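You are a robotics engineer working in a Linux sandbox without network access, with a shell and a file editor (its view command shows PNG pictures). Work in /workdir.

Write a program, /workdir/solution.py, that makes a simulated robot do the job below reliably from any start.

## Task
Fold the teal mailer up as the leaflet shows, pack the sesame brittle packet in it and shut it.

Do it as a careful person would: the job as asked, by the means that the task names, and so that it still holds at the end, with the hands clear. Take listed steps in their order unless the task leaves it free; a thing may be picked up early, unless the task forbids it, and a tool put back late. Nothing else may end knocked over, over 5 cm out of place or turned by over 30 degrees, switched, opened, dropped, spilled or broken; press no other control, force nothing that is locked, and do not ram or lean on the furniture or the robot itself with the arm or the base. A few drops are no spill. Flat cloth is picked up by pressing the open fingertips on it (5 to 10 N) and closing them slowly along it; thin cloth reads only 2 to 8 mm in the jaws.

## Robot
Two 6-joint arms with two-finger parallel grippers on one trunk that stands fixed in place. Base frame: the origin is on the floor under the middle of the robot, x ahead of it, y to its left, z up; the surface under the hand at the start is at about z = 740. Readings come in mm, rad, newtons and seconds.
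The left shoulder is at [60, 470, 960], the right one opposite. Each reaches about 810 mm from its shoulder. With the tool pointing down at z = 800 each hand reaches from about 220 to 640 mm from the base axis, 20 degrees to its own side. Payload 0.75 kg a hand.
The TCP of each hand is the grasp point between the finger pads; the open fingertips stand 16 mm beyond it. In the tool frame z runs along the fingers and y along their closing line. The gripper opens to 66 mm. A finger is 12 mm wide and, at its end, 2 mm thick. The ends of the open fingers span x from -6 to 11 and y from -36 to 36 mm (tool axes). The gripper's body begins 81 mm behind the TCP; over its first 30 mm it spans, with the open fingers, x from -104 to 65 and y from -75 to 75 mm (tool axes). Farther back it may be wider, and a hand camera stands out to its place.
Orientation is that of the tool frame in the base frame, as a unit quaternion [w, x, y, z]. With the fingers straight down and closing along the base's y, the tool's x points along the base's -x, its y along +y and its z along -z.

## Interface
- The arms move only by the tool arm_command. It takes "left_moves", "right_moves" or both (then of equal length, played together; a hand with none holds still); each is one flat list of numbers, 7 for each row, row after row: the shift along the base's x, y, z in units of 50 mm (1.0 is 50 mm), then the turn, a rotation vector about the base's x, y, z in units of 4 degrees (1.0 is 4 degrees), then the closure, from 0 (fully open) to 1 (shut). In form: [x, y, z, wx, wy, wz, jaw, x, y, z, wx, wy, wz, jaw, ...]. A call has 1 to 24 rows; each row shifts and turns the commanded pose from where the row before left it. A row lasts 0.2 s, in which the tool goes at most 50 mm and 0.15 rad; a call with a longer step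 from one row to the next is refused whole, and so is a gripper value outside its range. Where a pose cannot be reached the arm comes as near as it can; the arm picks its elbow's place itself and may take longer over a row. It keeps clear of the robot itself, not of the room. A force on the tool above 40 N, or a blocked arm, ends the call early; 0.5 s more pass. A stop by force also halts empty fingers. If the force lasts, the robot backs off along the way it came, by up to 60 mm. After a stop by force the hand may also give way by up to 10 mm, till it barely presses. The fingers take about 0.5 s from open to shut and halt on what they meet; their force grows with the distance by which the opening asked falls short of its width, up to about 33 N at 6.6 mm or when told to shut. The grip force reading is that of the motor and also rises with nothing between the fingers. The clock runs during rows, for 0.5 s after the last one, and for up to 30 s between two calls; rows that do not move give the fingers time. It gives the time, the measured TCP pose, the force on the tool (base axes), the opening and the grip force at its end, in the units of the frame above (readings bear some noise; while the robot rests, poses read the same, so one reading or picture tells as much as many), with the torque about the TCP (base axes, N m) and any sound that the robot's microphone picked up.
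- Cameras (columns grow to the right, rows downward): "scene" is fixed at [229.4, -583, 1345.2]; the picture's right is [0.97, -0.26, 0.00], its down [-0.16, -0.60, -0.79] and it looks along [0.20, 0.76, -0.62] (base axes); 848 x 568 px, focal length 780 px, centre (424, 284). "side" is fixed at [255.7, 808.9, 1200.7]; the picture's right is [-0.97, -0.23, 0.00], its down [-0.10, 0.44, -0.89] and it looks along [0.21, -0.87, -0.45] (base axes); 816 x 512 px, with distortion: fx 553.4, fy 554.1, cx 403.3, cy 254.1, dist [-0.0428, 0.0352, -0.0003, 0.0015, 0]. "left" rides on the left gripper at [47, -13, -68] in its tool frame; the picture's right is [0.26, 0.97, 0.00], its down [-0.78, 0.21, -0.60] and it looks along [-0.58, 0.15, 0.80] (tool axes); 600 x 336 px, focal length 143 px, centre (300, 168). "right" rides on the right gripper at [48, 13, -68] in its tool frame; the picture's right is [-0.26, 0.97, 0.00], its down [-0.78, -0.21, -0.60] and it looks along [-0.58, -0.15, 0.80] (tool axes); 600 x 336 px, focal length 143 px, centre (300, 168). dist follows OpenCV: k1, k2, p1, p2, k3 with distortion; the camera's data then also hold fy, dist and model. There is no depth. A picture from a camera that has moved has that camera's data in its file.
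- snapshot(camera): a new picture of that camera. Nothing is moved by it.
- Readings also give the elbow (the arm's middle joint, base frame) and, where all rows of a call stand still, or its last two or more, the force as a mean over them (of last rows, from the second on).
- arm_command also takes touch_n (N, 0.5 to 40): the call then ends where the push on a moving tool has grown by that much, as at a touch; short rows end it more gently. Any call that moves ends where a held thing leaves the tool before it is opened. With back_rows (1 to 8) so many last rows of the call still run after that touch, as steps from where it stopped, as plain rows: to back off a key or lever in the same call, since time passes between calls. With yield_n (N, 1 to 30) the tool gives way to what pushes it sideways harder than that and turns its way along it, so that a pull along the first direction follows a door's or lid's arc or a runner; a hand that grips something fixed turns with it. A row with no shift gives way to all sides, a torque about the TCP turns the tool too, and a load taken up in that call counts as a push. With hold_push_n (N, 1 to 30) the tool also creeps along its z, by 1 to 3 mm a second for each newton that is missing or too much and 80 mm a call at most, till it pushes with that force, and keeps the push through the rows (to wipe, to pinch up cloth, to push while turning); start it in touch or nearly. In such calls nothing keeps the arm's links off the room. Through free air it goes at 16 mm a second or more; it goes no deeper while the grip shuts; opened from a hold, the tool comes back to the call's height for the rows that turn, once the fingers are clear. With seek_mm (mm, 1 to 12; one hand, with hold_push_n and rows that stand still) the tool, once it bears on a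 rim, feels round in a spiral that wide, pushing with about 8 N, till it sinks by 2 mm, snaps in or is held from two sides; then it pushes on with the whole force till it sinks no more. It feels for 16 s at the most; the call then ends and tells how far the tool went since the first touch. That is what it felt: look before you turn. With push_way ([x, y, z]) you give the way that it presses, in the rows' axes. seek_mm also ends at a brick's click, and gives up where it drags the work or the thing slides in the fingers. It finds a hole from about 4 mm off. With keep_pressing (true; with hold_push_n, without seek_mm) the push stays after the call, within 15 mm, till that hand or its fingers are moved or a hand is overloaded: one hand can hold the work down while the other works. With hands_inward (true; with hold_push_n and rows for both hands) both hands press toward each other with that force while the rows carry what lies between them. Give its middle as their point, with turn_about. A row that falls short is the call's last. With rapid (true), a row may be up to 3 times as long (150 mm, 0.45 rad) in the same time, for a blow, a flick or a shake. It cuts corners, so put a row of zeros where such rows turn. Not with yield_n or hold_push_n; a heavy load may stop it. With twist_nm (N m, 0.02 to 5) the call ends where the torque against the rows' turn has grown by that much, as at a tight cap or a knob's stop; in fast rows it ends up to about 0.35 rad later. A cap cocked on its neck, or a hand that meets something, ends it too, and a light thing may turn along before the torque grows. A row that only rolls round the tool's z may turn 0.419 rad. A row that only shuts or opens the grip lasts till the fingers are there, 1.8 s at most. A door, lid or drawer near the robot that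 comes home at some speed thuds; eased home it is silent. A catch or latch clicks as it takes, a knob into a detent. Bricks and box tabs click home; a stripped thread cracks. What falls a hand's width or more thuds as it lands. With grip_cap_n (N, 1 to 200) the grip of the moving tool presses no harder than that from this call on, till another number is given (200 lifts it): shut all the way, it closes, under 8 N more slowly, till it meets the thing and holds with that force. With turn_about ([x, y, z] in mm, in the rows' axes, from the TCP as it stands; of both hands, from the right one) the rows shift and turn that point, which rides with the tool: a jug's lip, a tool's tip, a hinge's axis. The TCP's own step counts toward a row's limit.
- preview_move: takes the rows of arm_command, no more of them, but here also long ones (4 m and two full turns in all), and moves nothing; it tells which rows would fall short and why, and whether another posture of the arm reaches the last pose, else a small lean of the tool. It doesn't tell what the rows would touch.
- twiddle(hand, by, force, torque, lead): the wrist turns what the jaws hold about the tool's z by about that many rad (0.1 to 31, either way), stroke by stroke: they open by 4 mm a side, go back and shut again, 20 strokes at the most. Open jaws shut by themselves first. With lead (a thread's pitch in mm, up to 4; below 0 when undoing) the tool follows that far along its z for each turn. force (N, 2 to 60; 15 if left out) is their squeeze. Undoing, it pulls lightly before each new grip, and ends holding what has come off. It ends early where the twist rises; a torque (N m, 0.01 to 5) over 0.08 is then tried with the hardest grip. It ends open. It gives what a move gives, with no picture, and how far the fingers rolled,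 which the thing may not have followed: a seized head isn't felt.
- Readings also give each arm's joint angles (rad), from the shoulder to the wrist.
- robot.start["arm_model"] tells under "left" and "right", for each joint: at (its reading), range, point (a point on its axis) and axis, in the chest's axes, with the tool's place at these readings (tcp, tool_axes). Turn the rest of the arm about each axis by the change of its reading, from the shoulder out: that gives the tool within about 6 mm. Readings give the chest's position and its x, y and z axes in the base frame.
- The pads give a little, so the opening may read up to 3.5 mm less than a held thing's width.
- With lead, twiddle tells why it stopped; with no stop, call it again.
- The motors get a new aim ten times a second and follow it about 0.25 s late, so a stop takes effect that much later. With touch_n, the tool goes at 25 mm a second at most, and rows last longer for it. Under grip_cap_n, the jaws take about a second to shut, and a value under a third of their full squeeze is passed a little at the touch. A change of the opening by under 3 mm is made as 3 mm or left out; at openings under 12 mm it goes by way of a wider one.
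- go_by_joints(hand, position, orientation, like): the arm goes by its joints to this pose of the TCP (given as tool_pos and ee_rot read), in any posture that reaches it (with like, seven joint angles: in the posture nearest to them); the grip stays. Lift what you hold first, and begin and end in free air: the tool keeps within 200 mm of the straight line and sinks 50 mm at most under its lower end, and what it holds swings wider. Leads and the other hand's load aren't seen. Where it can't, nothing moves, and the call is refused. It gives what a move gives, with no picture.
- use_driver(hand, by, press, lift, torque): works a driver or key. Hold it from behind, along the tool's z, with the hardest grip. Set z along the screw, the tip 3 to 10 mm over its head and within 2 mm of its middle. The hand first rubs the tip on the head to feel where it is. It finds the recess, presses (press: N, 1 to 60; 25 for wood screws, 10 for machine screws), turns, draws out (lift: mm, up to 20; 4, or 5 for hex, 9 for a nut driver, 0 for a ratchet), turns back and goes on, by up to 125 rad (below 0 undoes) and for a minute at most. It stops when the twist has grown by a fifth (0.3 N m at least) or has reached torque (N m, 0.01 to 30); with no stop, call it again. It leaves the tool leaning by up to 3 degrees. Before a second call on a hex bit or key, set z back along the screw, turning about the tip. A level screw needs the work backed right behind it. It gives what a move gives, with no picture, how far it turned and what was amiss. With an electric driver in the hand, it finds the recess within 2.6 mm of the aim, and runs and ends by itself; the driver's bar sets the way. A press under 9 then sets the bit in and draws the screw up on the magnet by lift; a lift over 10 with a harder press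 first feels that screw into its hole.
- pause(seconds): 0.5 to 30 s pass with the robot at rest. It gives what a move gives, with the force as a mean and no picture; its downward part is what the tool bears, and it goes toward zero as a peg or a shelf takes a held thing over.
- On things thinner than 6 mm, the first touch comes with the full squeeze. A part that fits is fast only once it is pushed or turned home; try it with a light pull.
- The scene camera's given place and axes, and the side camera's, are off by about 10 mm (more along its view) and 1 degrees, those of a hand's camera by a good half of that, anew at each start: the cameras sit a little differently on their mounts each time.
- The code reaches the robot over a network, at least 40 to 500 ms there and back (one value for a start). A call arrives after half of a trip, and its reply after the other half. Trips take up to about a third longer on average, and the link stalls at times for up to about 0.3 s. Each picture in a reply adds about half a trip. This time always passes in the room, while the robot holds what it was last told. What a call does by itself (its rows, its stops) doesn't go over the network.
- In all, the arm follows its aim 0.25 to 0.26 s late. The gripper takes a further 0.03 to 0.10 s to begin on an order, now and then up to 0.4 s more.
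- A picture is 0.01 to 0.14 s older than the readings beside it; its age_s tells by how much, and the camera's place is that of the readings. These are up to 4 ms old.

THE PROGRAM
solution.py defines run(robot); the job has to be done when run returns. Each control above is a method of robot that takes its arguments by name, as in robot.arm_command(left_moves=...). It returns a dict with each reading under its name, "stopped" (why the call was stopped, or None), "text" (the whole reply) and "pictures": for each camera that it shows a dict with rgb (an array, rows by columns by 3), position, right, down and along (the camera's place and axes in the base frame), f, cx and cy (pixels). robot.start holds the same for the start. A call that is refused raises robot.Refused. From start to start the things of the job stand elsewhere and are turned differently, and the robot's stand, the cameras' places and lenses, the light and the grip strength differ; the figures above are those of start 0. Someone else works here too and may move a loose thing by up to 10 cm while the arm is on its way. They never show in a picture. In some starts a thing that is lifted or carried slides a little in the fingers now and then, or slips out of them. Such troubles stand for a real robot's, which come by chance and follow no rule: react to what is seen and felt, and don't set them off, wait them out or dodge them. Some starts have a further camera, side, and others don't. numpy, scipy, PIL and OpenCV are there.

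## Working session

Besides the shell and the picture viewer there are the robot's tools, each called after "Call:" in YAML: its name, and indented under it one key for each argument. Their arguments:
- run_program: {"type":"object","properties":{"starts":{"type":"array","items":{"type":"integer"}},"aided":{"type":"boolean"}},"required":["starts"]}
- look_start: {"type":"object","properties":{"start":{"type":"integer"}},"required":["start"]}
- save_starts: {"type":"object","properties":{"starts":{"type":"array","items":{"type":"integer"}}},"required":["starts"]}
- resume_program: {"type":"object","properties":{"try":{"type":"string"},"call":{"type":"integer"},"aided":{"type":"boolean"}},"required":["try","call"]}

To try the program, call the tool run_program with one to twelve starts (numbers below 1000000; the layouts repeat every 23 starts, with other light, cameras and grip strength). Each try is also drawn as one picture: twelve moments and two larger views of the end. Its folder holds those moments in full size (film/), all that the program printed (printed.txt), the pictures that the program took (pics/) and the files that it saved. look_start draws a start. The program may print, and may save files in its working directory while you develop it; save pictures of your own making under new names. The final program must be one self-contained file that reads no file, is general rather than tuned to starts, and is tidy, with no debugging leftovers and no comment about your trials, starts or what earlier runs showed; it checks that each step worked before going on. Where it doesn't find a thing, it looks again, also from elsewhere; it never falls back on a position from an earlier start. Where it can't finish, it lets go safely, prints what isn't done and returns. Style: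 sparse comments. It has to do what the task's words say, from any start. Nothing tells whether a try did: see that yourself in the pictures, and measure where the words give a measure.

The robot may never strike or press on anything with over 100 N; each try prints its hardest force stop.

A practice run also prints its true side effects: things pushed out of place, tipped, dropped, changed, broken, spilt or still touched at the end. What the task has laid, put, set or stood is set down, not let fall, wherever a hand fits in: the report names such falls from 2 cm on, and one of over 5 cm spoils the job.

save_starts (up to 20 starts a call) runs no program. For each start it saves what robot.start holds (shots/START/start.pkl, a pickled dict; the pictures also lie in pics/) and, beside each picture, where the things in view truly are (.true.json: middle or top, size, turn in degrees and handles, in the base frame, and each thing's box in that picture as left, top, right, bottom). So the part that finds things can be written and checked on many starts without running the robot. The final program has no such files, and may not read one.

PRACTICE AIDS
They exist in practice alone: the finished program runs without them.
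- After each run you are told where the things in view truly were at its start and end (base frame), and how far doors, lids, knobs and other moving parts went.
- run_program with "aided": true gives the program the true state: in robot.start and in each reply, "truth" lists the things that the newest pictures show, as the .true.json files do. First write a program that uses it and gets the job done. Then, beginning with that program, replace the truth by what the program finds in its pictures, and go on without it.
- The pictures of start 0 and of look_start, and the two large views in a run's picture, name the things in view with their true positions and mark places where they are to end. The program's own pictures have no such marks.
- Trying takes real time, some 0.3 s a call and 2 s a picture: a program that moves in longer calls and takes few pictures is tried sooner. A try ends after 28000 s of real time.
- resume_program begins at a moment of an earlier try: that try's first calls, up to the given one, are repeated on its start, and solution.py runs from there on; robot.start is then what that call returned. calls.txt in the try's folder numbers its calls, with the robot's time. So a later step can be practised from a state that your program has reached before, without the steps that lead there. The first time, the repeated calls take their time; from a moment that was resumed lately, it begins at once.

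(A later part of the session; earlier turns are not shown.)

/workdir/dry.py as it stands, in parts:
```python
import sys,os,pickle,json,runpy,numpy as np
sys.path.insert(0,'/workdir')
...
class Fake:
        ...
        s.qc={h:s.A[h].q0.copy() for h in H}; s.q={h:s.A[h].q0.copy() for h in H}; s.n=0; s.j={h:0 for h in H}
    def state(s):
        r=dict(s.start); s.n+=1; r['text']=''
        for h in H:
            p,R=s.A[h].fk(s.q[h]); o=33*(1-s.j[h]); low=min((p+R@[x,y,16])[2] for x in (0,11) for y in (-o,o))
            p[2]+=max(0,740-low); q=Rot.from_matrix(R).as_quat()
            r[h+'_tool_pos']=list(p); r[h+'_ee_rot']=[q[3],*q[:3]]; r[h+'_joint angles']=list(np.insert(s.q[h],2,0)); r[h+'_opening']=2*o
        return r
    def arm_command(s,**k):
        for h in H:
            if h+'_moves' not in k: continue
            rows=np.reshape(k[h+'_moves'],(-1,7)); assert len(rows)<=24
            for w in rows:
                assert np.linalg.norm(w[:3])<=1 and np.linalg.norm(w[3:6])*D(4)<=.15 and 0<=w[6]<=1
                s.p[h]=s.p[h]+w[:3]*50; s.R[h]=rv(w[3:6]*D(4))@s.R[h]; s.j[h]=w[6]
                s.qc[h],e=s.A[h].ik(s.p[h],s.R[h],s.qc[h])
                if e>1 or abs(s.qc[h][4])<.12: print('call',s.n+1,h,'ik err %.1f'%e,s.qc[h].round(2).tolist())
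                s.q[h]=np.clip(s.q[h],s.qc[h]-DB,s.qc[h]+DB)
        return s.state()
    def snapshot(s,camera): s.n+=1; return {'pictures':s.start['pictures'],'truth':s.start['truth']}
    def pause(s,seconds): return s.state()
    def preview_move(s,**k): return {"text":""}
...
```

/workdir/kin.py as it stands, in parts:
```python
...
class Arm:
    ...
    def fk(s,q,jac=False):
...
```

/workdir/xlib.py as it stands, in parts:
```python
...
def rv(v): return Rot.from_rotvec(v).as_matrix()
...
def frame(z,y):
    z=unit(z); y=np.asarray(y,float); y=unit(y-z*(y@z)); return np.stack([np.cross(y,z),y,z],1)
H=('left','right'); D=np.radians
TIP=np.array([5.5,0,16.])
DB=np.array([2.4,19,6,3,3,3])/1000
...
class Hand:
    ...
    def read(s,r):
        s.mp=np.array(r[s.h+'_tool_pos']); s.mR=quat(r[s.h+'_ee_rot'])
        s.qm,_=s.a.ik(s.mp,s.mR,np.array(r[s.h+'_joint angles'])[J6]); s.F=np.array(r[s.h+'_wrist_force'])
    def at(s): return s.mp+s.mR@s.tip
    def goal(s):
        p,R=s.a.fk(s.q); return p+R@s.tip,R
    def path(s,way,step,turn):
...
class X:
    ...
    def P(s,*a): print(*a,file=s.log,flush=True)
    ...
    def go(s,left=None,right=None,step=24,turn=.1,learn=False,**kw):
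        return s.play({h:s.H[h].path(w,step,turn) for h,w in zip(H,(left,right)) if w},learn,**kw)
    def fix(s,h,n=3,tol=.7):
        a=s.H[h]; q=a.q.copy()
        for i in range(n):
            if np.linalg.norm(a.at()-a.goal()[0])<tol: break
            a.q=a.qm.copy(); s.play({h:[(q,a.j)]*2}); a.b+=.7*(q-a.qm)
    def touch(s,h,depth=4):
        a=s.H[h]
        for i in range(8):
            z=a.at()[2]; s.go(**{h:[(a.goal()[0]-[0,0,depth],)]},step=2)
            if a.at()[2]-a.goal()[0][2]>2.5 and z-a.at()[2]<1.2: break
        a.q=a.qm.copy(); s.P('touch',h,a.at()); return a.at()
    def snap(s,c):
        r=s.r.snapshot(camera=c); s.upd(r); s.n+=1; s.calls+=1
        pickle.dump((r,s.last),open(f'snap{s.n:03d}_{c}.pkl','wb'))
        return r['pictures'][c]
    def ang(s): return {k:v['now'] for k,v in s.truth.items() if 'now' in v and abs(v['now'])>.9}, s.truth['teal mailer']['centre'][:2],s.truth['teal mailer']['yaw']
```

```bash
cd /workdir && R=$(ls -d runs/* | tail -1); cat $R/log.txt; ls $R $R/film
```

```text
touch left [420.   -5.9 744.1]
touch right [284.9 -96.3 740.2]
({'left front ear': 55.0}, [421.0, -14.0], 4.0)
released ({'left front ear': 23.9}, [421.0, -14.0], 4.0)
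70 ({'left front ear': 70.8}, [421.0, -14.0], 4.0) [-6.5 -8.3  1. ]
back ({'left front ear': 34.4}, [421.0, -14.0], 4.0)
90 ({'left front ear': 91.3}, [421.0, -14.0], 4.0) [-6.5 -9.4  1.3]
back ({'left front ear': 45.5}, [421.0, -14.0], 4.0)
110 ({'left front ear': 112.2}, [421.0, -14.0], 4.0) [ -6.6 -10.1   2.2]
back ({'left front ear': 56.9}, [421.0, -14.0], 4.0)
130 ({'left front ear': 132.3}, [421.0, -14.0], 4.0) [-7.  -9.6  2.2]
back ({'left front ear': 68.2}, [421.0, -14.0], 4.0)
150 ({'left front ear': 150.7}, [421.0, -14.0], 4.0) [-8.3 -8.   3.4]
back ({'left front ear': 78.5}, [421.0, -14.0], 4.0)
170 ({'left front ear': 171.2}, [421.0, -14.0], 4.0) [-6.2 -7.9  4.3]
back ({'left front ear': 89.9}, [421.0, -14.0], 4.0)
back ({'left front ear': 89.8}, [421.0, -14.0], 4.0)
runs/015_start19:
calls.txt
film
film.png
log.txt
pics
printed.txt
snap001_right.pkl
snap002_right.pkl
snap003_right.pkl
snap004_scene.pkl
solution.py

runs/015_start19/film:
00_0s.png
01_7s.png
02_17s.png
03_22s.png
04_33s.png
05_38s.png
06_52s.png
07_59s.png
08_75s.png
09_106s.png
10_137s.png
11_137s.png
```

View /workdir/runs/015_start19/film.png

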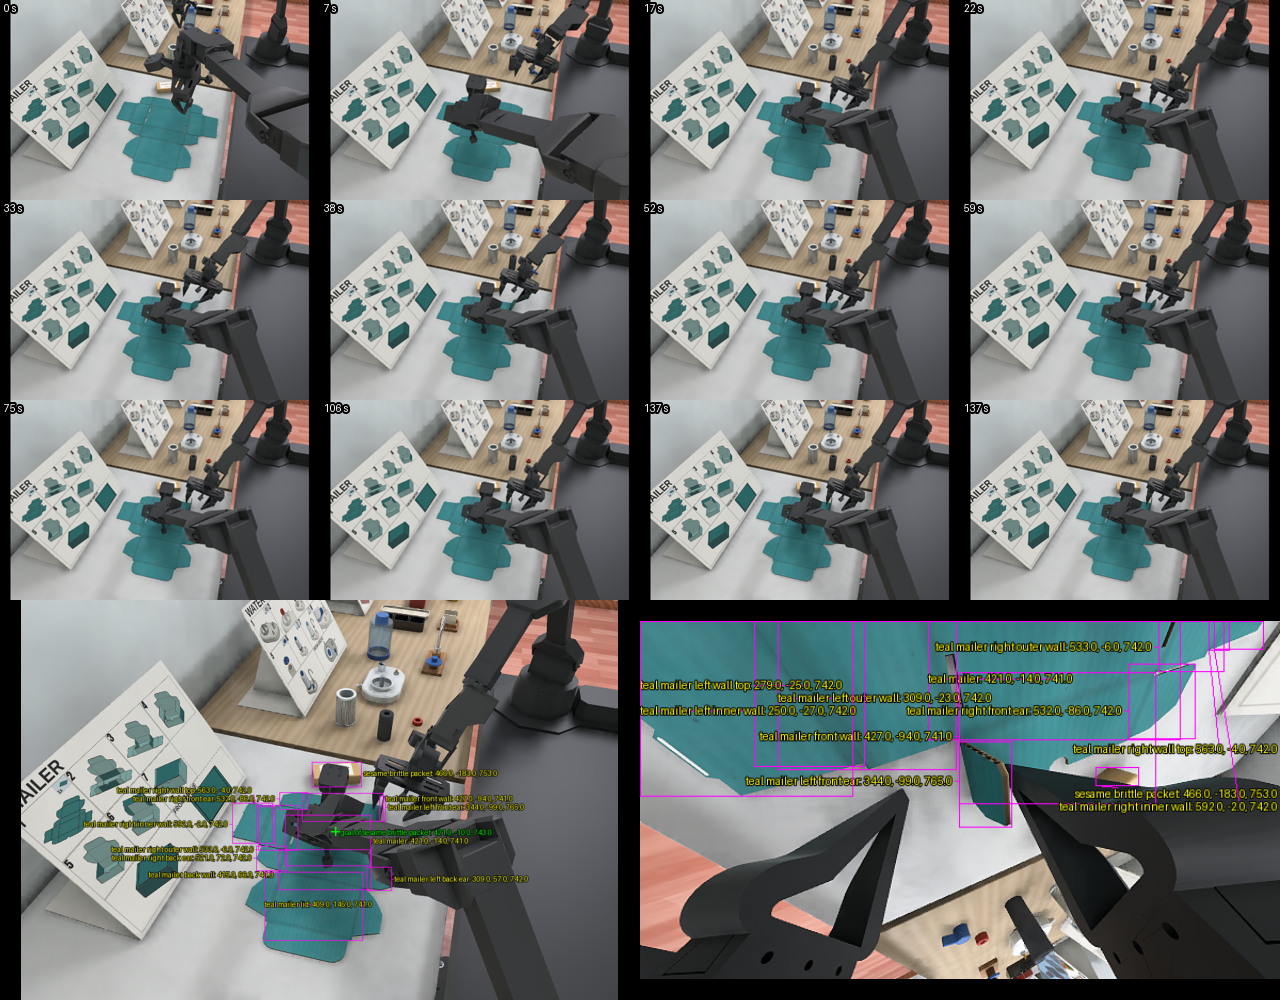

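```bash
cd /workdir && head -5 runs/015_start19/calls.txt | cut -c1-200; tail -3 runs/015_start19/calls.txt | cut -c1-200; python3 - <<'E'
import pickle
r,l=pickle.load(open('runs/015_start19/snap003_right.pkl','rb'))
print(r.keys()); print(l.keys()); print(r['truth'][0]); print(r['truth'][3]); print(l['text'])
E
cat runs/01[2-4]_start19/log.txt | cut -c1-200 | head -60; sed -n 1,40p runs/014_start19/solution.py
```

```text
1 2.7 s arm_command
2 7.0 s arm_command
3 9.6 s arm_command
4 10.9 s arm_command
5 12.1 s arm_command
35 105.8 s pause
36 136.5 s pause
37 136.6 s snapshot
dict_keys(['stopped', 'text', 'taken', 'truth', 'pictures'])
dict_keys(['stopped', 'text', 'time_s', 'left_tool_pos', 'left_ee_rot', 'left_wrist_force', 'left_torque', 'left_opening', 'left_gripper_force', 'left_joint angles', 'left_elbow', 'right_tool_pos', 'right_ee_rot', 'right_wrist_force', 'right_torque', 'right_opening', 'right_gripper_force', 'right_joint angles', 'right_elbow', "right joints allow a turn about the tool's z of", 'chest position', 'chest axes', 'truth', 'pictures'])
{'name': 'teal mailer', 'centre': [421.0, -14.0, 741.0], 'size': [171.0, 108.0, 3.0], 'yaw': 4.0, 'tilt': 0, 'foot_top_z': [740.0, 743.0]}
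{'name': 'teal mailer left front ear', 'centre': [344.0, -99.0, 765.0], 'handles': [[344.0, -95.0, 783.0]], 'moves': 'turns', 'axis': [-0.07, 1.0, 0.0], 'pivot': [345.0, -101.0, 741.0], 'now': 89.9, 'shut_open': [90.0, 0.0]}
time_s: 75.0
left_tool_pos: [420.0, -1.3, 759.6]
left_ee_rot: [0.224, 0.649, 0.696, -0.208]
left_wrist_force: [0.9, -1.2, 26.2]
left_torque: [-0.07, 0.02, 0.03]
left_opening: 0.0
left_gripper_force: 26.0
left_joint angles: [0.791, 0.86, 0.0, 1.388, 0.815, 0.548, -1.347]
left_elbow: [246.9, 280.9, 1109.9]
right_tool_pos: [327.7, -100.0, 772.8]
right_ee_rot: [0.112, 0.666, 0.726, 0.131]
right_wrist_force: [1.7, 2.5, 4.3]
right_torque: [-0.3, 0.06, -0.15]
right_opening: 65.9
right_gripper_force: 0.1
right_joint angles: [1.065, 0.564, 0.0, 1.834, -0.511, 0.597, 2.955]
right_elbow: [161.9, -286.0, 1182.0]
right joints allow a turn about the tool's z of: [0.0, -5.934]
chest position: [-0.2, 0.1, 960.0]
chest axes: [[1.0, 0.0, 0.0004], [0.0, 1.0, 0.0], [-0.0004, 0.0, 1.0]]
touch left [391.1 -27.7 744.4]
touch right [282.6 -94.7 740.1]
  15 r to [299.6 -98.6 740.1] err [-6.   2.3  0.2] F [-10.1  -9.6   6.4] ({}, [420.0, -14.0], 4.0)
  16 r to [294.4 -96.3 749.1] err [-0.1  0.1 -1.9] F [-10.3  -5.5  -6.1] ({'left front ear': 8.1}, [420.0, -14.0], 4.0)
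  17 r to [296.6 -96.1 757.7] err [-0.1  0.3 -1.4] F [-10.3  -6.1  -5.3] ({'left front ear': 18.6}, [420.0, -14.0], 4.0)
  18 r to [300.4 -95.9 765.8] err [-0.6  0.5 -1.9] F [-11.2  -5.3  -2.6] ({'left front ear': 28.2}, [420.0, -13.0], 4.0)
  19 r to [305.5 -95.5 773. ] err [0.9 0.6 0.5] F [-9.  -4.5 -0.6] ({'left front ear': 41.9}, [420.0, -13.0], 4.0)
  20 r to [311.8 -95.1 779.3] err [1.6 0.7 0.6] F [-8.2 -4.3  1.9] ({'left front ear': 52.7}, [420.0, -13.0], 4.0)
released ({'left front ear': 23.1}, [420.0, -13.0], 4.0)
touch left [391.3 -28.3 744.3]
touch right [284.5 -95.4 740. ]
  16 r to [300.6 -99.6 740. ] err [-6.1  2.4  0.5] F [-10.2  -7.1   6.2] ({}, [421.0, -15.0], 4.0)
  17 r to [295.3 -97.2 749.3] err [-0.2  0.1 -2.2] F [-11.9  -4.3  -6.5] ({'left front ear': 7.8}, [421.0, -14.0], 4.0)
  18 r to [297.6 -97.  757.9] err [-0.3  0.2 -2.2] F [-10.2  -5.8  -5. ] ({'left front ear': 17.9}, [421.0, -14.0], 4.0)
  19 r to [301.3 -96.8 766. ] err [ 0.1  0.2 -0.9] F [-10.4  -6.5  -2.5] ({'left front ear': 29.8}, [421.0, -14.0], 5.0)
  20 r to [306.4 -96.4 773.3] err [1.2 0.6 0.6] F [-9.5 -5.5  0.7] ({'left front ear': 42.3}, [421.0, -14.0], 5.0)
  21 r to [312.7 -96.  779.5] err [1.9 0.6 0.7] F [-7.9 -3.9  1.2] ({'left front ear': 52.8}, [421.0, -13.0], 5.0)
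released ({'left front ear': 23.5}, [421.0, -13.0], 5.0)
  > ["right hand out of reach, approached as far as the arm can: row 19 (row 19: the arm would meet the robot's body; short by 26.0 mm and 0.017 rad)"]
50 ({'left front ear': 23.5}, [421.0, -13.0], 5.0)
back ({'left front ear': 23.5}, [421.0, -13.0], 5.0)
70 ({'left front ear': 23.5}, [421.0, -13.0], 5.0)
back ({'left front ear': 23.5}, [421.0, -13.0], 5.0)
90 ({'left front ear': 23.5}, [421.0, -13.0], 5.0)
back ({'left front ear': 23.4}, [421.0, -13.0], 5.0)
110 ({'left front ear': 23.4}, [421.0, -13.0], 5.0)
back ({'left front ear': 23.4}, [421.0, -13.0], 4.0)
130 ({'left front ear': 23.4}, [421.0, -13.0], 4.0)
back ({'left front ear': 23.4}, [421.0, -13.0], 4.0)
150 ({'left front ear': 23.4}, [421.0, -13.0], 4.0)
back ({'left front ear': 23.4}, [421.0, -13.0], 4.0)
170 ({'left front ear': 23.4}, [421.0, -13.0], 4.0)
back ({'left front ear': 23.4}, [421.0, -13.0], 4.0)
back ({'left front ear': 23.4}, [420.0, -12.0], 4.0)
touch right [ 388.9 -130.4  740.7]
  45 r to [ 392.1 -115.2  740.7] err [-0.5 -6.1 -0.2] F [-13.  -17.   12.1] ({'left front ear': 23.4}, [420.0, -12.0], 4.0)
STOP stopped in row 5 (left hand): the force on the tool passed its limit at 44 N (the readings are from after the stop); the commanded pose is now the measured one
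[0, 0, -1] [0, 1, 0] x limit 205 (row 15: the arm would meet the robot's body; short by 11.0 mm and 0.0
[0, 0, -1] [-1, 0, 0] x limit 205 (row 15: the arm would meet the robot's body; short by 14.0 mm and 0.0
[0, 0.7, -1] [0, 1, 0] x limit 235 (row 13: the arm would meet the robot's body; short by 14.0 mm and 0.0
[0, 0.7, -1] [-1, 0, 0] x limit 250 (row 12: the arm would meet the robot's body; short by 17.0 mm and 0.0
[0.4, 0, -1] [0, 1, 0] x limit 280 (row 10: the arm would meet the robot's body; short by 6.0 mm and 0.0 
[0.8, 0, -1] [0, 1, 0] x limit 295 (row 9: the arm would meet the robot's body; short by 6.0 mm and 0.0 r
[0.8, 0, -1] [-1, 0, 0] x limit 310 (row 8: the arm would meet the robot's body; short by 13.0 mm and 0.0 
[0.5, 0.5, -1] [-1, 1, 0] x limit 415 (row 1: the arm can't take that pose from this posture; short by 9.0 m
touch left [419.3  -4.9 744. ]
touch right [282.7 -95.9 740.2]
({'left front ear': 41.2}, [420.0, -13.0], 4.0)
released ({'left front ear': 15.9}, [420.0, -13.0], 4.0)
import sys; sys.path.insert(0,'/workdir')
from xlib import *
def run(robot):
    x=X(robot)
    def W(*p):
        m=x.truth['teal mailer']; return np.array([*m['centre'][:2],740.])+rv([0,0,D(m['yaw'])])@np.array(p,float)
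    M=rv([0,0,D(4)]); U,V,Z=M.T
    RL=M@frame([0,-.7,-1],[1,0,0]); RR=M@frame([.35,0,-1],[1,0,0])
    x.quiet=True
    x.go(right=[([400,-200,850],frame([0,0,-1],[0,1,0]),1)],learn=True)
    for z,y in (([0,0,-1],[0,1,0]),([0,0,-1],[-1,0,0]),([0,.7,-1],[0,1,0]),([0,.7,-1],[-1,0,0]),([.4,0,-1],[0,1,0]),([.8,0,-1],[0,1,0]),([.8,0,-1],[-1,0,0]),([.5,.5,-1],[-1,1,0])):
        R=frame(z,y); p=np.array([400,-100,745])-R@TIP
        r=robot.preview_move(right_moves=[*((p-x.R.cp)/50),*(lg(R@x.R.cR.T)/D(4)),1]+[-.3,0,0,0,0,0,1]*18)
        t=r['text']; i=t.find('(row'); k=int(t[i+5:].split(':')[0]) if i>0 else 99
        x.P(z,y,'x limit',400-15*(k-2),t[i:i+70])
    x.R.tip=np.array([5.5,-33,16])
    x.go(left=[(W(0,150,150),RL,1)],right=[(W(-145,-76,150),RR,0)],learn=True)
    x.go(left=[(W(0,10,10),)],right=[(W(-143,-76,10),)],learn=True)
    x.fix('left',1);x.fix('right',1); x.snap('right')
    x.touch('left',3); x.L.push=np.array([0,0,-20.]); x.go(left=[(None,)]*2)
    z0=x.touch('right',3)[2]-740
    x.R.push=np.array([0,0,1.])
    x.go(right=[(W(-126,-76,z0),)],step=2)
    x.R.q=x.R.qm.copy(); p0=x.R.at(); p1=p0+U*51
    x.go(right=[(p1+rv(V*D(t))@(p0-p1),None,None,rv(V*D(t))@(U*7+Z*2)) for t in range(0,41,5)],step=3); x.P(x.ang())
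    x.R.push*=0
    x.go(right=[(x.R.goal()[0]-U*20+Z*10,)]); x.snap('right'); x.P('released',x.ang())
    x.R.tip=np.array([5.5,0,16])
    x.go(right=[(W(-145,-110,40),M@frame([0,.7,-1],[-1,0,0]),1),(W(-125,-110,4),),(W(-125,-86,4),)],learn=True)
    for a in (50,70,90,110,130,150,170):
        pts=[(W(-82.4-42*np.cos(D(t))-2*np.sin(D(t)),-86,max(4 if t<90 else 10,1.4+42*np.sin(D(t))-2*np.cos(D(t)))),) for t in range(10,a+1,20)]
        x.go(right=pts,step=8); x.P(a,x.ang(),x.R.F)
        x.go(right=pts[::-1],step=8); x.P('back',x.ang())
    x.snap('right');robot.pause(seconds=30);robot.pause(seconds=30); x.snap('scene'); x.P('back',x.ang())
```

```bash
cd /workdir && cat > solution.py <<'E'
import sys; sys.path.insert(0,'/workdir')
from xlib import *
def run(robot):
    x=X(robot)
    def W(*p):
        m=x.truth['teal mailer']; return np.array([*m['centre'][:2],740.])+rv([0,0,D(m['yaw'])])@np.array(p,float)
    M=rv([0,0,D(4)]); U,V,Z=M.T
    RL=M@frame([0,-.7,-1],[1,0,0]); RR=M@frame([.35,0,-1],[1,0,0])
    x.quiet=True
    x.go(right=[([400,-200,850],frame([0,0,-1],[0,1,0]),1)],learn=True)
    x.R.tip=np.array([5.5,-33,16])
    x.go(left=[(W(0,150,150),RL,1)],right=[(W(-145,-76,150),RR,0)],learn=True)
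    x.go(left=[(W(0,20,10),)],right=[(W(-143,-76,10),)],learn=True)
    x.fix('left',1);x.fix('right',1); x.snap('right')
    x.touch('left',3); x.L.push=np.array([0,0,-20.]); x.go(left=[(None,)]*2)
    z0=x.touch('right',3)[2]-740
    x.R.push=np.array([0,0,1.])
    x.go(right=[(W(-126,-76,z0),)],step=2)
    x.R.q=x.R.qm.copy(); p0=x.R.at(); p1=p0+U*51
    x.go(right=[(p1+rv(V*D(t))@(p0-p1),None,None,rv(V*D(t))@(U*7+Z*2)) for t in range(0,51,5)],step=3); x.P(x.ang())
    x.R.push*=0
    x.go(right=[(x.R.goal()[0]-U*20+Z*10,)]); x.P('released',x.ang())
    x.go(right=[(W(-142,-76,20),),(W(-138,-76,4),),(W(-128,-76,4),)],learn=True)
    E=lambda t,o,lo: (W(-82.4-43*np.cos(D(t))-o*np.sin(D(t)),-78,max(lo,1.4+43*np.sin(D(t))-o*np.cos(D(t)))),)
    pts=[E(t,2,4 if t<90 else 3) for t in range(10,181,10)]
    x.go(right=pts,step=8); x.P(180,x.ang(),x.R.F)
    x.go(right=pts[:5:-1],step=8); x.P('back',x.ang())
    x.go(right=[(W(-120,-78,90),)]); x.R.tip=TIP.copy()
    x.go(right=[(W(-60,-78,80),M@frame([0,.3,-1],[1,0,0]),1),(W(-68,-78,42),)],learn=True)
    for a in (70,50,30,10,0):
        pts=[E(t,-2,3) for t in range(100,a-1,-10)]
        x.go(right=pts,step=8); x.P(a,x.ang(),x.R.F)
        x.go(right=pts[::-1],step=8); x.P('back',x.ang())
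    robot.pause(seconds=30); x.snap('scene'); x.P('back',x.ang())
    # front wall, quick friction lift
    x.go(right=[(W(-60,-120,110),)]); x.R.tip=np.array([5.5,-33,16])
    x.L.push*=0; x.go(left=[(W(0,20,10),),(W(20,-25,8),)],learn=True); x.touch('left',3); x.L.push=np.array([0,0,-20.]); x.go(left=[(None,)]*2)
    x.go(right=[(W(30,-118,60),M@frame([0,.35,-1],[0,1,0]),0),(W(30,-118,8),)],learn=True)
    for fr,ft,st in ((10,2,8),(14,3,8),(14,6,4)):
        x.go(right=[(W(30,-118,6),)],learn=True)
        z0=x.touch('right',3)[2]-740; x.R.push=np.array([0,0,0.])
        x.go(right=[(W(30,-101,z0),)],step=2)
        x.R.q=x.R.qm.copy(); p0=x.R.at(); p1=p0+V*54; x.P('contact',p0-W(0,0,0))
        x.go(right=[(p0,None,None,V*fr)]); x.P(x.R.at()-p0,x.R.F,x.L.F)
        x.go(right=[(p1+rv(-U*D(t))@(p0-p1),None,None,rv(-U*D(t))@(V*fr+Z*ft)) for t in range(0,31,10)],step=st+2); x.P(fr,ft,x.R.at()-p0,x.R.F,x.L.F,x.ang())
        x.snap('right')
        x.R.push*=0; x.go(right=[(x.R.goal()[0]-V*30+Z*10,)]); x.P('released',x.ang())
        if x.truth['front wall']['now']>3: break
E
python3 dry.py 19
```

```text
Traceback (most recent call last):
  File "/workdir/dry.py", line 36, in <module>
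    f=Fake(int(sys.argv[1])); runpy.run_path('/workdir/solution.py')['run'](f); print('dry ok',f.n)
                              ~~~~~~~~~~~~~~~~~~~~~~~~~~~~~~~~~~~~~~~~~~~~~^^^
  File "/workdir/solution.py", line 48, in run
    if x.truth['front wall']['now']>3: break
       ~~~~~~~^^^^^^^^^^^^^^
KeyError: 'front wall'
```

```bash
cd /workdir && sed -i "s/x.truth\['front wall'\]\['now'\]>3/x.ang()[0].get('front wall',0)>3/" solution.py && python3 dry.py 19
```

```text
dry ok 68
```

Call:
run_program:
  starts: [19]
  aided: true

```text
start 19: the program ran to its end; ended at 152 s after 70 calls; force stops 0; side effects: gift mailer is still touched; picture: runs/016_start19/film.png
truly, at the start (base frame, mm): teal mailer middle [420.0, -13.0, 741.0], turned 4.0 degrees; sesame brittle packet middle [466.0, -183.0, 753.0], turned -156.0 degrees; teal mailer inside top [420.0, -9.0, 743.0], turned 4.0 degrees; pleated sleeve middle [505.0, -400.0, 782.0], turned 90.0 degrees; carbon cartridge middle [395.0, -365.0, 776.0], turned 90.0 degrees; teal mailer left lid wing middle [315.0, 141.0, 741.0], turned to 0.0 degrees (shut 90.0, open 0.0); teal mailer left back ear middle [309.0, 59.0, 741.0], turned to 0.0 degrees (shut 90.0, open 0.0); teal mailer lid middle [409.0, 146.0, 741.0], turned to -0.0 degrees (shut 90.0, open 0.0); teal mailer back wall middle [414.0, 67.0, 741.0], turned to -0.0 degrees (shut 90.0, open 0.0); teal mailer tuck flap middle [404.0, 221.0, 741.0], turned to -0.0 degrees (shut 90.0, open 0.0); teal mailer left outer wall middle [308.0, -21.0, 741.0], turned to -0.0 degrees (shut 90.0, open 0.0); teal mailer left wall top middle [278.0, -23.0, 741.0], turned to 0.0 degrees (shut 90.0, open 0.0); teal mailer left inner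 wall middle [249.0, -25.0, 741.0], turned to 0.0 degrees (shut 90.0, open 0.0); teal mailer right lid wing middle [502.0, 154.0, 741.0], turned to 0.0 degrees (shut 90.0, open 0.0); teal mailer right back ear middle [520.0, 73.0, 741.0], turned to 0.0 degrees (shut 90.0, open 0.0); filter lever middle [286.0, -360.0, 749.0], turned -120.0 degrees
truly, at the end (base frame, mm): teal mailer middle [422.0, -13.0, 741.0], turned 5.0 degrees; sesame brittle packet middle [466.0, -184.0, 753.0], turned -156.0 degrees; teal mailer inside top [422.0, -9.0, 743.0], turned 5.0 degrees; teal mailer front wall middle [429.0, -93.0, 741.0], turned to 0.0 degrees (shut 90.0, open 0.0); teal mailer right front ear middle [535.0, -82.0, 742.0], turned to 0.0 degrees (shut 90.0, open 0.0); teal mailer right outer wall middle [534.0, -2.0, 742.0], turned to 0.0 degrees (shut 90.0, open 0.0); teal mailer back wall middle [414.0, 67.0, 742.0], turned to 0.0 degrees (shut 90.0, open 0.0); teal mailer right wall top middle [564.0, 0.0, 742.0], turned to -0.0 degrees (shut 90.0, open 0.0); teal mailer right back ear middle [520.0, 76.0, 742.0], turned to 0.0 degrees (shut 90.0, open 0.0); teal mailer left outer wall middle [310.0, -23.0, 742.0], turned to 0.0 degrees (shut 90.0, open 0.0); teal mailer left front ear middle [327.0, -101.0, 754.0], turned to 31.3 degrees (shut 90.0, open 0.0); teal mailer right inner wall middle [593.0, 3.0, 742.0], turned to -0.0 degrees (shut 90.0, open 0.0); teal mailer left back ear middle [309.0, 56.0, 742.0], turned to 0.0 degrees (shut 90.0, open 0.0); teal mailer left wall top middle [280.0, -26.0, 742.0], turned to -0.0 degrees (shut 90.0, open 0.0); teal mailer lid middle [407.0, 146.0, 742.0], turned to -0.0 degrees (shut 90.0, open 0.0); teal mailer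 right lid wing middle [500.0, 156.0, 742.0], turned to 0.0 degrees (shut 90.0, open 0.0)
truly, parts that move: teal mailer left lid wing turns from 90 (shut) to 0 (open) degrees: 0 at the start, 0 to 0 on the way, -0 at the end; teal mailer left back ear turns from 90 (shut) to 0 (open) degrees: 0 at the start, 0 to 0 on the way, 0 at the end; teal mailer lid turns from 90 (shut) to 0 (open) degrees: -0 at the start, -0 to -0 on the way, -0 at the end; teal mailer back wall turns from 90 (shut) to 0 (open) degrees: -0 at the start, -0 to -0 on the way, 0 at the end; teal mailer tuck flap turns from 90 (shut) to 0 (open) degrees: -0 at the start, -0 to -0 on the way, -0 at the end; teal mailer left outer wall turns from 90 (shut) to 0 (open) degrees: -0 at the start, -0 to -0 on the way, 0 at the end; teal mailer left wall top turns from 90 (shut) to 0 (open) degrees: 0 at the start, 0 to 0 on the way, -0 at the end; teal mailer left inner wall turns from 90 (shut) to 0 (open) degrees: 0 at the start, 0 to 0 on the way, -0 at the end
```

```bash
cd /workdir && R=$(ls -d runs/* | tail -1); cat $R/log.txt
```

```text
touch left [419.7   3.7 744.1]
touch right [284.  -96.8 739.9]
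({'left front ear': 54.1}, [421.0, -13.0], 4.0)
released ({'left front ear': 23.4}, [421.0, -13.0], 4.0)
180 ({'left front ear': 172.0}, [421.0, -13.0], 4.0) [-16.3 -15.6  16.3]
back ({'left front ear': 92.0}, [421.0, -13.0], 4.0)
70 ({'left front ear': 68.9}, [421.0, -13.0], 4.0) [ 9.2  7.6 -3.8]
back ({'left front ear': 72.0}, [421.0, -13.0], 4.0)
50 ({'left front ear': 49.4}, [421.0, -13.0], 4.0) [ 8.8  7.6 -4.8]
back ({'left front ear': 72.0}, [421.0, -13.0], 4.0)
30 ({'left front ear': 30.1}, [421.0, -13.0], 4.0) [2.7 1.8 4. ]
back ({'left front ear': 61.1}, [421.0, -13.0], 4.0)
10 ({'left front ear': 10.2}, [421.0, -13.0], 4.0) [3.5 2.4 4.5]
back ({'left front ear': 40.9}, [421.0, -13.0], 4.0)
0 ({}, [421.0, -13.0], 4.0) [2.6 1.5 4. ]
back ({'left front ear': 31.0}, [421.0, -13.0], 4.0)
back ({'left front ear': 31.0}, [421.0, -13.0], 4.0)
touch left [443.7 -40.  744.4]
touch right [ 456.9 -128.8  740.4]
contact [  39.1 -104.1    0.5]
[-0.1  0.3  0.1] [-11.7 -17.6   2.8] [ 0.2  2.6 28.9]
10 2 [-2.9  3.6 13.6] [ -3.3 -12.4 -15.3] [-2.5  5.9 29.9] ({'left front ear': 31.1}, [421.0, -14.0], 4.0)
released ({'left front ear': 31.1}, [421.0, -14.0], 4.0)
touch right [ 460.1 -127.1  740.2]
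contact [  41.7 -103.8    0.5]
[ 0.5  0.9 -0.2] [-18.4 -26.    4. ] [-0.4  5.1 30. ]
14 3 [ 0.8  2.6 12.5] [  0.3 -13.9  -8.5] [-0.4  3.5 28.6] ({'front wall': 13.8, 'left front ear': 31.1}, [421.0, -14.0], 5.0)
released ({'left front ear': 31.2}, [421.0, -14.0], 5.0)
touch right [ 462.6 -126.3  740.4]
contact [  43.  -102.9    0.6]
[ 0.1  0.5 -0.3] [-11.5 -21.2   4.7] [ 1.3  2.4 29.1]
14 6 [ 1.1  3.4 13.6] [ -3.5 -17.5 -15.8] [-2.   7.9 29.3] ({'left front ear': 31.3}, [422.0, -13.0], 5.0)
released ({'left front ear': 31.3}, [422.0, -13.0], 5.0)
```

```bash
cd /workdir && cat > ortho.py <<'E'
import pickle,json,numpy as np,cv2,sys
def proj(c,P):
    d=P-np.array(c['position']); x=d@np.array(c['right']); y=d@np.array(c['down']); z=d@np.array(c['along']); x/=z; y/=z
    if c.get('dist') is not None and np.any(c.get('dist')):
        k1,k2,p1,p2,k3=c['dist'][:5]; r=x*x+y*y; g=1+k1*r+k2*r*r+k3*r**3; x,y=x*g+2*p1*x*y+p2*(r+2*x*x),y*g+p1*(r+2*y*y)+2*p2*x*y
    return np.where(z>0,x*c['f']+c['cx'],-1),y*c.get('fy',c['f'])+c['cy']
def ortho(c,s=3):
    X,Y=np.meshgrid(np.arange(820,100,-s),np.arange(560,-400,-s),indexing='ij')
    u,v=proj(c,np.stack([X,Y,X*0+740.],-1)); return cv2.remap(c['rgb'],u.astype('f4'),v.astype('f4'),cv2.INTER_LINEAR)
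if __name__=='__main__':
    T=[]
    for n in range(23):
        s=pickle.load(open(f'shots/{n}/start.pkl','rb')); im=np.ascontiguousarray(ortho(s['pictures']['scene']))
        for x in (200,400,600): cv2.line(im,(0,(820-x)//3),(320,(820-x)//3),(255,0,0),1)
        cv2.line(im,(560//3,0),(560//3,240),(255,0,0),1); cv2.putText(im,str(n),(3,18),0,.7,(255,255,0),2); T.append(im)
    T+= [T[0]*0]*2
    cv2.imwrite('tmp/m.png',np.vstack([np.hstack(T[i:i+5]) for i in range(0,25,5)])[...,::-1])
E
python3 ortho.py; python3 -c "
import pickle
s=pickle.load(open('/workdir/shots/3/start.pkl','rb'))
for k,c in s['pictures'].items(): print(k,{a:(b if a!='rgb' else b.shape) for a,b in c.items()})"
```

```text
scene {'position': array([  61.1, -512.5, 1857.5]), 'right': array([ 0.8907, -0.4545,  0.    ]), 'down': array([-0.3641, -0.7135, -0.5987]), 'along': array([ 0.2721,  0.5333, -0.801 ]), 'f': 780.3, 'cx': 424.0, 'cy': 284.0, 'age_s': 0.046, 'rgb': (568, 848, 3)}
right {'position': array([ 299.3,  -60.1, 1070.8]), 'right': array([ 0.2543,  0.967 , -0.0138]), 'down': array([ 0.7805, -0.1969,  0.5933]), 'along': array([ 0.571 , -0.1616, -0.8048]), 'f': 143.0, 'cx': 300.0, 'cy': 168.0, 'age_s': 0.042, 'rgb': (336, 600, 3)}
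left {'position': array([ 401.1,  271. , 1043.8]), 'right': array([-0.2553,  0.9669,  0.0072]), 'down': array([0.7812, 0.2018, 0.5908]), 'along': array([ 0.5697,  0.1565, -0.8068]), 'f': 143.0, 'cx': 300.0, 'cy': 168.0, 'age_s': 0.033, 'rgb': (336, 600, 3)}
side {'position': array([   84.2, -1006.2,  1093.8]), 'right': array([ 0.9639, -0.2661,  0.    ]), 'down': array([-0.0525, -0.1902, -0.9803]), 'along': array([ 0.2609,  0.945 , -0.1974]), 'f': 651.3, 'cx': 403.3, 'cy': 254.1, 'fy': 652.1, 'dist': array([-0.0428,  0.0352, -0.0003,  0.0015,  0.    ]), 'model': 'radial', 'age_s': 0.027, 'rgb': (512, 816, 3)}
```

View /workdir/tmp/m.png

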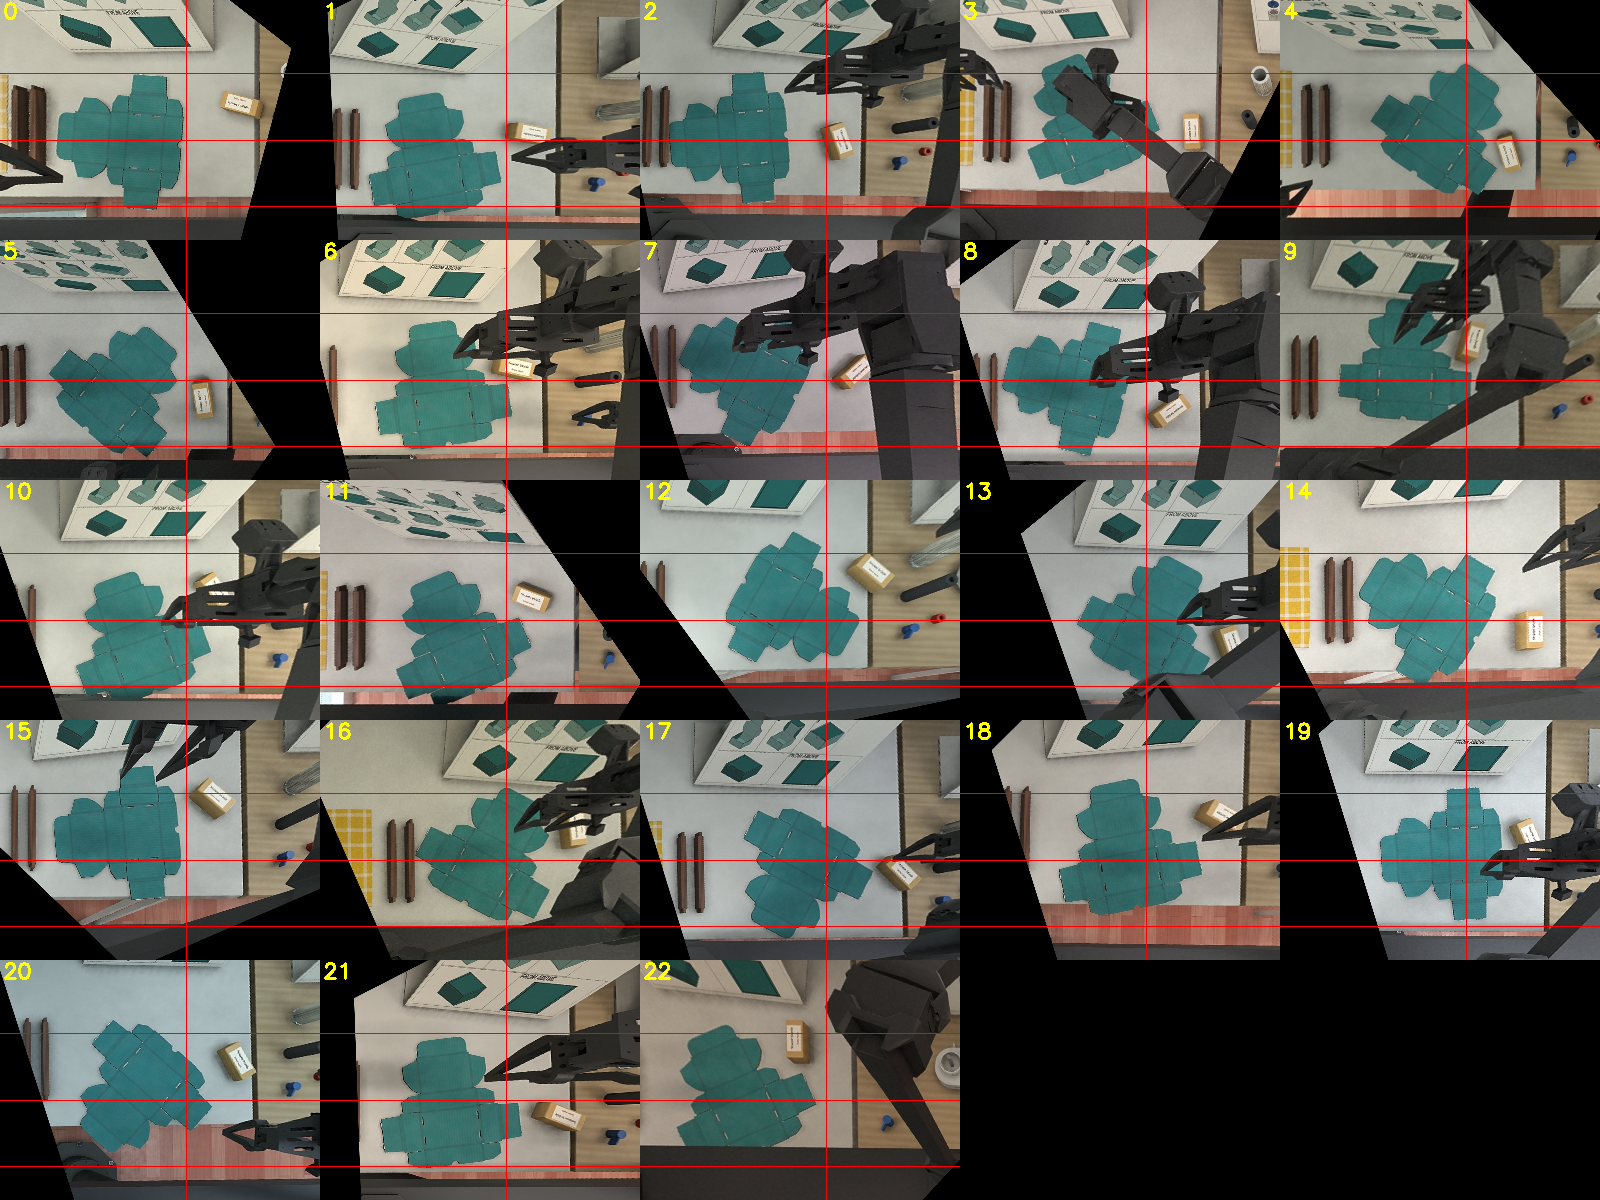

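```bash
cd /workdir && cat >> xlib.py <<'E'
import os
def Rz(a): return rv([0,0,D(a)])
def sc(t): return np.sin(D(t)),np.cos(D(t))
LOW=np.array([5.5,-33,16.]); UP=np.array([5.5,33,16.])
class Y(X):
    def __init__(s,robot,resume=None):
        if resume:
            d=pickle.load(open(f'/workdir/tmp/ck/{resume}.pkl','rb')); s.__dict__.update(d); s.r=robot; s.log=open('log.txt','w')
            if hasattr(robot,'restore'): robot.restore(s)
        else: X.__init__(s,robot); s.sync()
        s.quiet=True
    def ck(s,name):
        s.P('CK',name,s.calls)
        if hasattr(s.r,'restore'): return
        os.makedirs('/workdir/tmp/ck',exist_ok=True); pickle.dump({k:v for k,v in s.__dict__.items() if k not in('r','log')},open(f'/workdir/tmp/ck/{name}.pkl','wb'))
    def sync(s,pose=None):
        m=s.truth['teal mailer']; p=pose or (*m['centre'][:2],m['yaw']); s.c=np.array([p[0],p[1],740.]); s.yaw=p[2]; s.M=Rz(p[2])
    def seen(s,pose=None): s.sync(pose if hasattr(s.r,'restore') else None) if pose or not hasattr(s.r,'restore') else 0
    def W(s,*p): return s.c+s.M@np.array(p,float)
    def V(s,*p): return s.M@np.array(p,float)
    def lean(s,az,tilt,y):
        a,b=sc(az); t,c=sc(tilt); return s.M@frame([-b*t,-a*t,-c],[*sc(y)[::-1],0])
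    def loc(s,h): return s.M.T@(s.H[h].at()-s.c)
    def hold(s,h,f=20):
        s.touch(h,3); s.H[h].push=np.array([0,0,-f*1.]); s.go(**{h:[(None,)]*2})
    def off(s,h,dz=25):
        a=s.H[h]; a.push=np.zeros(3); a.q=a.qm.copy(); s.go(**{h:[(a.goal()[0]+[0,0,dz],)]})
    def say(s,tag,h=None):
        ab=lambda k:''.join(w[0] for w in k.split()).upper() if ' ' in k else k
        a,c,y=s.ang(); s.P(tag,' '.join(f'{ab(k)}={v:.0f}' for k,v in a.items()),'@',*[int(v) for v in c],int(y),'tilt',s.truth['teal mailer'].get('tilt'),*(['tip',s.loc(h),'F',s.M.T@s.H[h].F] if h else []))
E
python3 - <<'E'
import re
s=open('/workdir/dry.py').read()
s=s.replace("    def state(s):","""    def restore(s,x):
        for h in H:
            a=x.H[h]; s.p[h]=a.cp.copy(); s.R[h]=a.cR.copy(); s.qc[h]=a.q.copy(); s.q[h]=a.qm.copy(); s.j[h]=a.j
        s.start['truth']=list(x.truth.values()); s.n=x.calls
    def check(s):
        from hull import clash
        for k,v in clash(s.A,s.q,s.j).items():
            if v<s.worst.get(k,8): s.worst[k]=v
    def state(s):""")
s=s.replace("""        for h in H:
            if h+'_moves' not in k: continue
            rows=np.reshape(k[h+'_moves'],(-1,7)); assert len(rows)<=24
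            for w in rows:
""","""        s.worst={}; n=len(k.get('left_moves') or k['right_moves'])//7; assert n<=24
        for i in range(n):
            for h in H:
                if h+'_moves' not in k: continue
                w=np.reshape(k[h+'_moves'],(-1,7))[i]
""")
s=s.replace("""                if e>1 or abs(s.qc[h][4])<.12: print('call',s.n+1,h,'ik err %.1f'%e,s.qc[h].round(2).tolist())
""","""                if e>1 or abs(s.qc[h][4])<.12: s.worst[h+' ik/sing']=s.qc[h][4]
""")
s=s.replace("""s.qc[h]+DB)
        return s.state()""","""s.qc[h]+DB)
            s.check()
        if s.worst: print('call',s.n+1,'line',[f.lineno for f in traceback.extract_stack() if 'solution' in f.filename],{a:round(float(b),2) for a,b in s.worst.items()})
        return s.state()""").replace("import sys,","import traceback,sys,")
open('/workdir/dry.py','w').write(s)
E
cat > hull.py <<'E'
import numpy as np
from scipy.spatial import cKDTree
def box(x,y,z,d=12):
    g=[np.linspace(a,b,max(2,int((b-a)/d)+2)) for a,b in (x,y,z)]; P=np.stack(np.meshgrid(*g),-1).reshape(-1,3)
    return P[np.any([(P[:,i]==g[i][0])|(P[:,i]==g[i][-1]) for i in range(3)],0)]
def fingers(j):
    o=33*(1-j); P=[]
    for d in np.linspace(0,97,17):
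        for x in np.linspace(.5-min(d*.55,32),10.5+min(d*.19,14),4):
            for y in (o+d*.08,o+min(2+d*.5,75-o,42)): P+=[(x,y,16-d),(x,-y,16-d)]
    return np.array(P)
BODY=np.vstack([box((-35,35),(-75,75),(-111,-81)),box((-104,-35),(-30,30),(-125,-81)),box((35,65),(-30,30),(-100,-58)),box((-35,35),(-35,35),(-190,-111))])
def cloud(A,q,j):
    p,R,J,P=A.fk(q,True); H=np.vstack([fingers(j),BODY])@R.T+p
    return H,np.vstack([np.linspace(P[2],P[4],16),np.linspace(P[4],p-R[:,2]*190,3)])
def clash(A,q,j):
    C={h:cloud(A[h],q[h],j[h]) for h in A}; o={}
    (a,la),(b,lb)=C.values(); ta,tb=cKDTree(a),cKDTree(b)
    o['hands']=min(ta.query(b)[0].min()-8,ta.query(lb)[0].min()-35,tb.query(la)[0].min()-35,cKDTree(la).query(lb)[0].min()-70)
    for h,(a,l) in C.items():
        o[h+' table']=a[-len(BODY):,2].min()-740
        d=lambda a:np.hypot(np.maximum(a[:,0]-177,0),np.maximum(a[:,2]-833,0)).min()
        o[h+' platform']=min(d(a)-15,d(l)-50)
    return o
E
cat > solution.py <<'E'
import sys; sys.path.insert(0,'/workdir')
from xlib import *
def run(robot):
    x=Y(robot); W,V,lean=x.W,x.V,x.lean
    x.go(left=[(W(0,60,120),lean(124,0,90),0),(W(0,60,12),)],right=[([380,-230,900],frame([0,0,-1],[0,1,0]),1)],learn=True)
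    x.hold('left',8); x.snap('left'); x.say('pressed','left')
    z=x.loc('left')[2]; x.sync((395,50,0))
    x.go(left=[(W(0,60,z),lean(124,0,90))],step=10); x.say('dragged','left'); x.off('left',60); x.seen((395,50,0)); x.say('off')
    x.ck('a')
    x.L.tip=UP.copy()
    x.go(left=[(W(0,274,60),lean(90,22,90),0),(W(0,274,8),)],right=[(W(0,-60,120),lean(-90,43,90),1),(W(0,-18,10),)],learn=True)
    x.hold('right',24); x.snap('left')
    z0=x.touch('left',3)[2]-740; x.L.push=np.array([0,0,1.])
    x.go(left=[(W(0,254,z0),)],step=2)
    x.L.q=x.L.qm.copy(); p0=x.loc('left'); x.say('contact','left')
    r0=p0[1]-54
    def arc(t,r,fr=0,ft=0):
        s,c=sc(t); return (W(0,54+r*c,z0+r*s),None,None,V(0,-fr*c-ft*s,-fr*s+ft*c))
    for a in (10,20,30,40,50):
        x.go(left=[arc(t,r0-a*a/400,7,2.5) for t in (a-5,a)],step=6); x.say(a,'left')
    for a in (60,75,90,105,115):
        x.go(left=[arc(t,r0-20,0,1.5) for t in (a-5,a)],step=10); x.say(a,'left')
    x.snap('scene');x.snap('side'); x.ck('b')
    x.R.push*=0; x.R.q=x.R.qm.copy(); x.go(right=[(W(0,-22,10),),(W(0,-200,30),),(W(0,-260,150),)]); x.say('free','left')
    for a in (125,135,145,155,165,172):
        x.go(left=[arc(t,r0-25,1,1.5) for t in (a-5,a)],step=10); x.say(a,'left')
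    x.go(left=[arc(t,r0-25) for t in range(165,60,-10)]); x.snap('scene'); x.say('back','left')
E
python3 dry.py 19
```

```text
call 17 line [12] {'right table': -23.67}
call 19 line [13] {'right table': -23.67}
call 20 line [13] {'right table': -23.67}
call 21 line [13] {'right table': -23.67}
call 22 line [13] {'right table': -23.67}
call 23 line [14] {'right table': -23.67}
call 24 line [20] {'right table': -23.67}
call 25 line [20] {'right table': -23.67}
call 26 line [20] {'right table': -23.67}
call 27 line [20] {'right table': -23.67}
call 28 line [20] {'right table': -23.67}
call 29 line [22] {'right table': -23.67}
call 30 line [22] {'right table': -23.67}
call 31 line [22] {'right table': -23.67}
call 32 line [22] {'right table': -23.67}
call 33 line [22] {'right table': -23.67}
call 36 line [24] {'right table': -15.69}
dry ok 44
```

```bash
cd /workdir && python3 - <<'E'
s=open('hull.py').read()
s=s.replace("@R.T+p\n","@R.T+p; H[:,2]+=max(0,740-H[:-len(BODY),2].min())\n")
open('hull.py','w').write(s)
E
python3 dry.py 19
```

```text
dry ok 44
```

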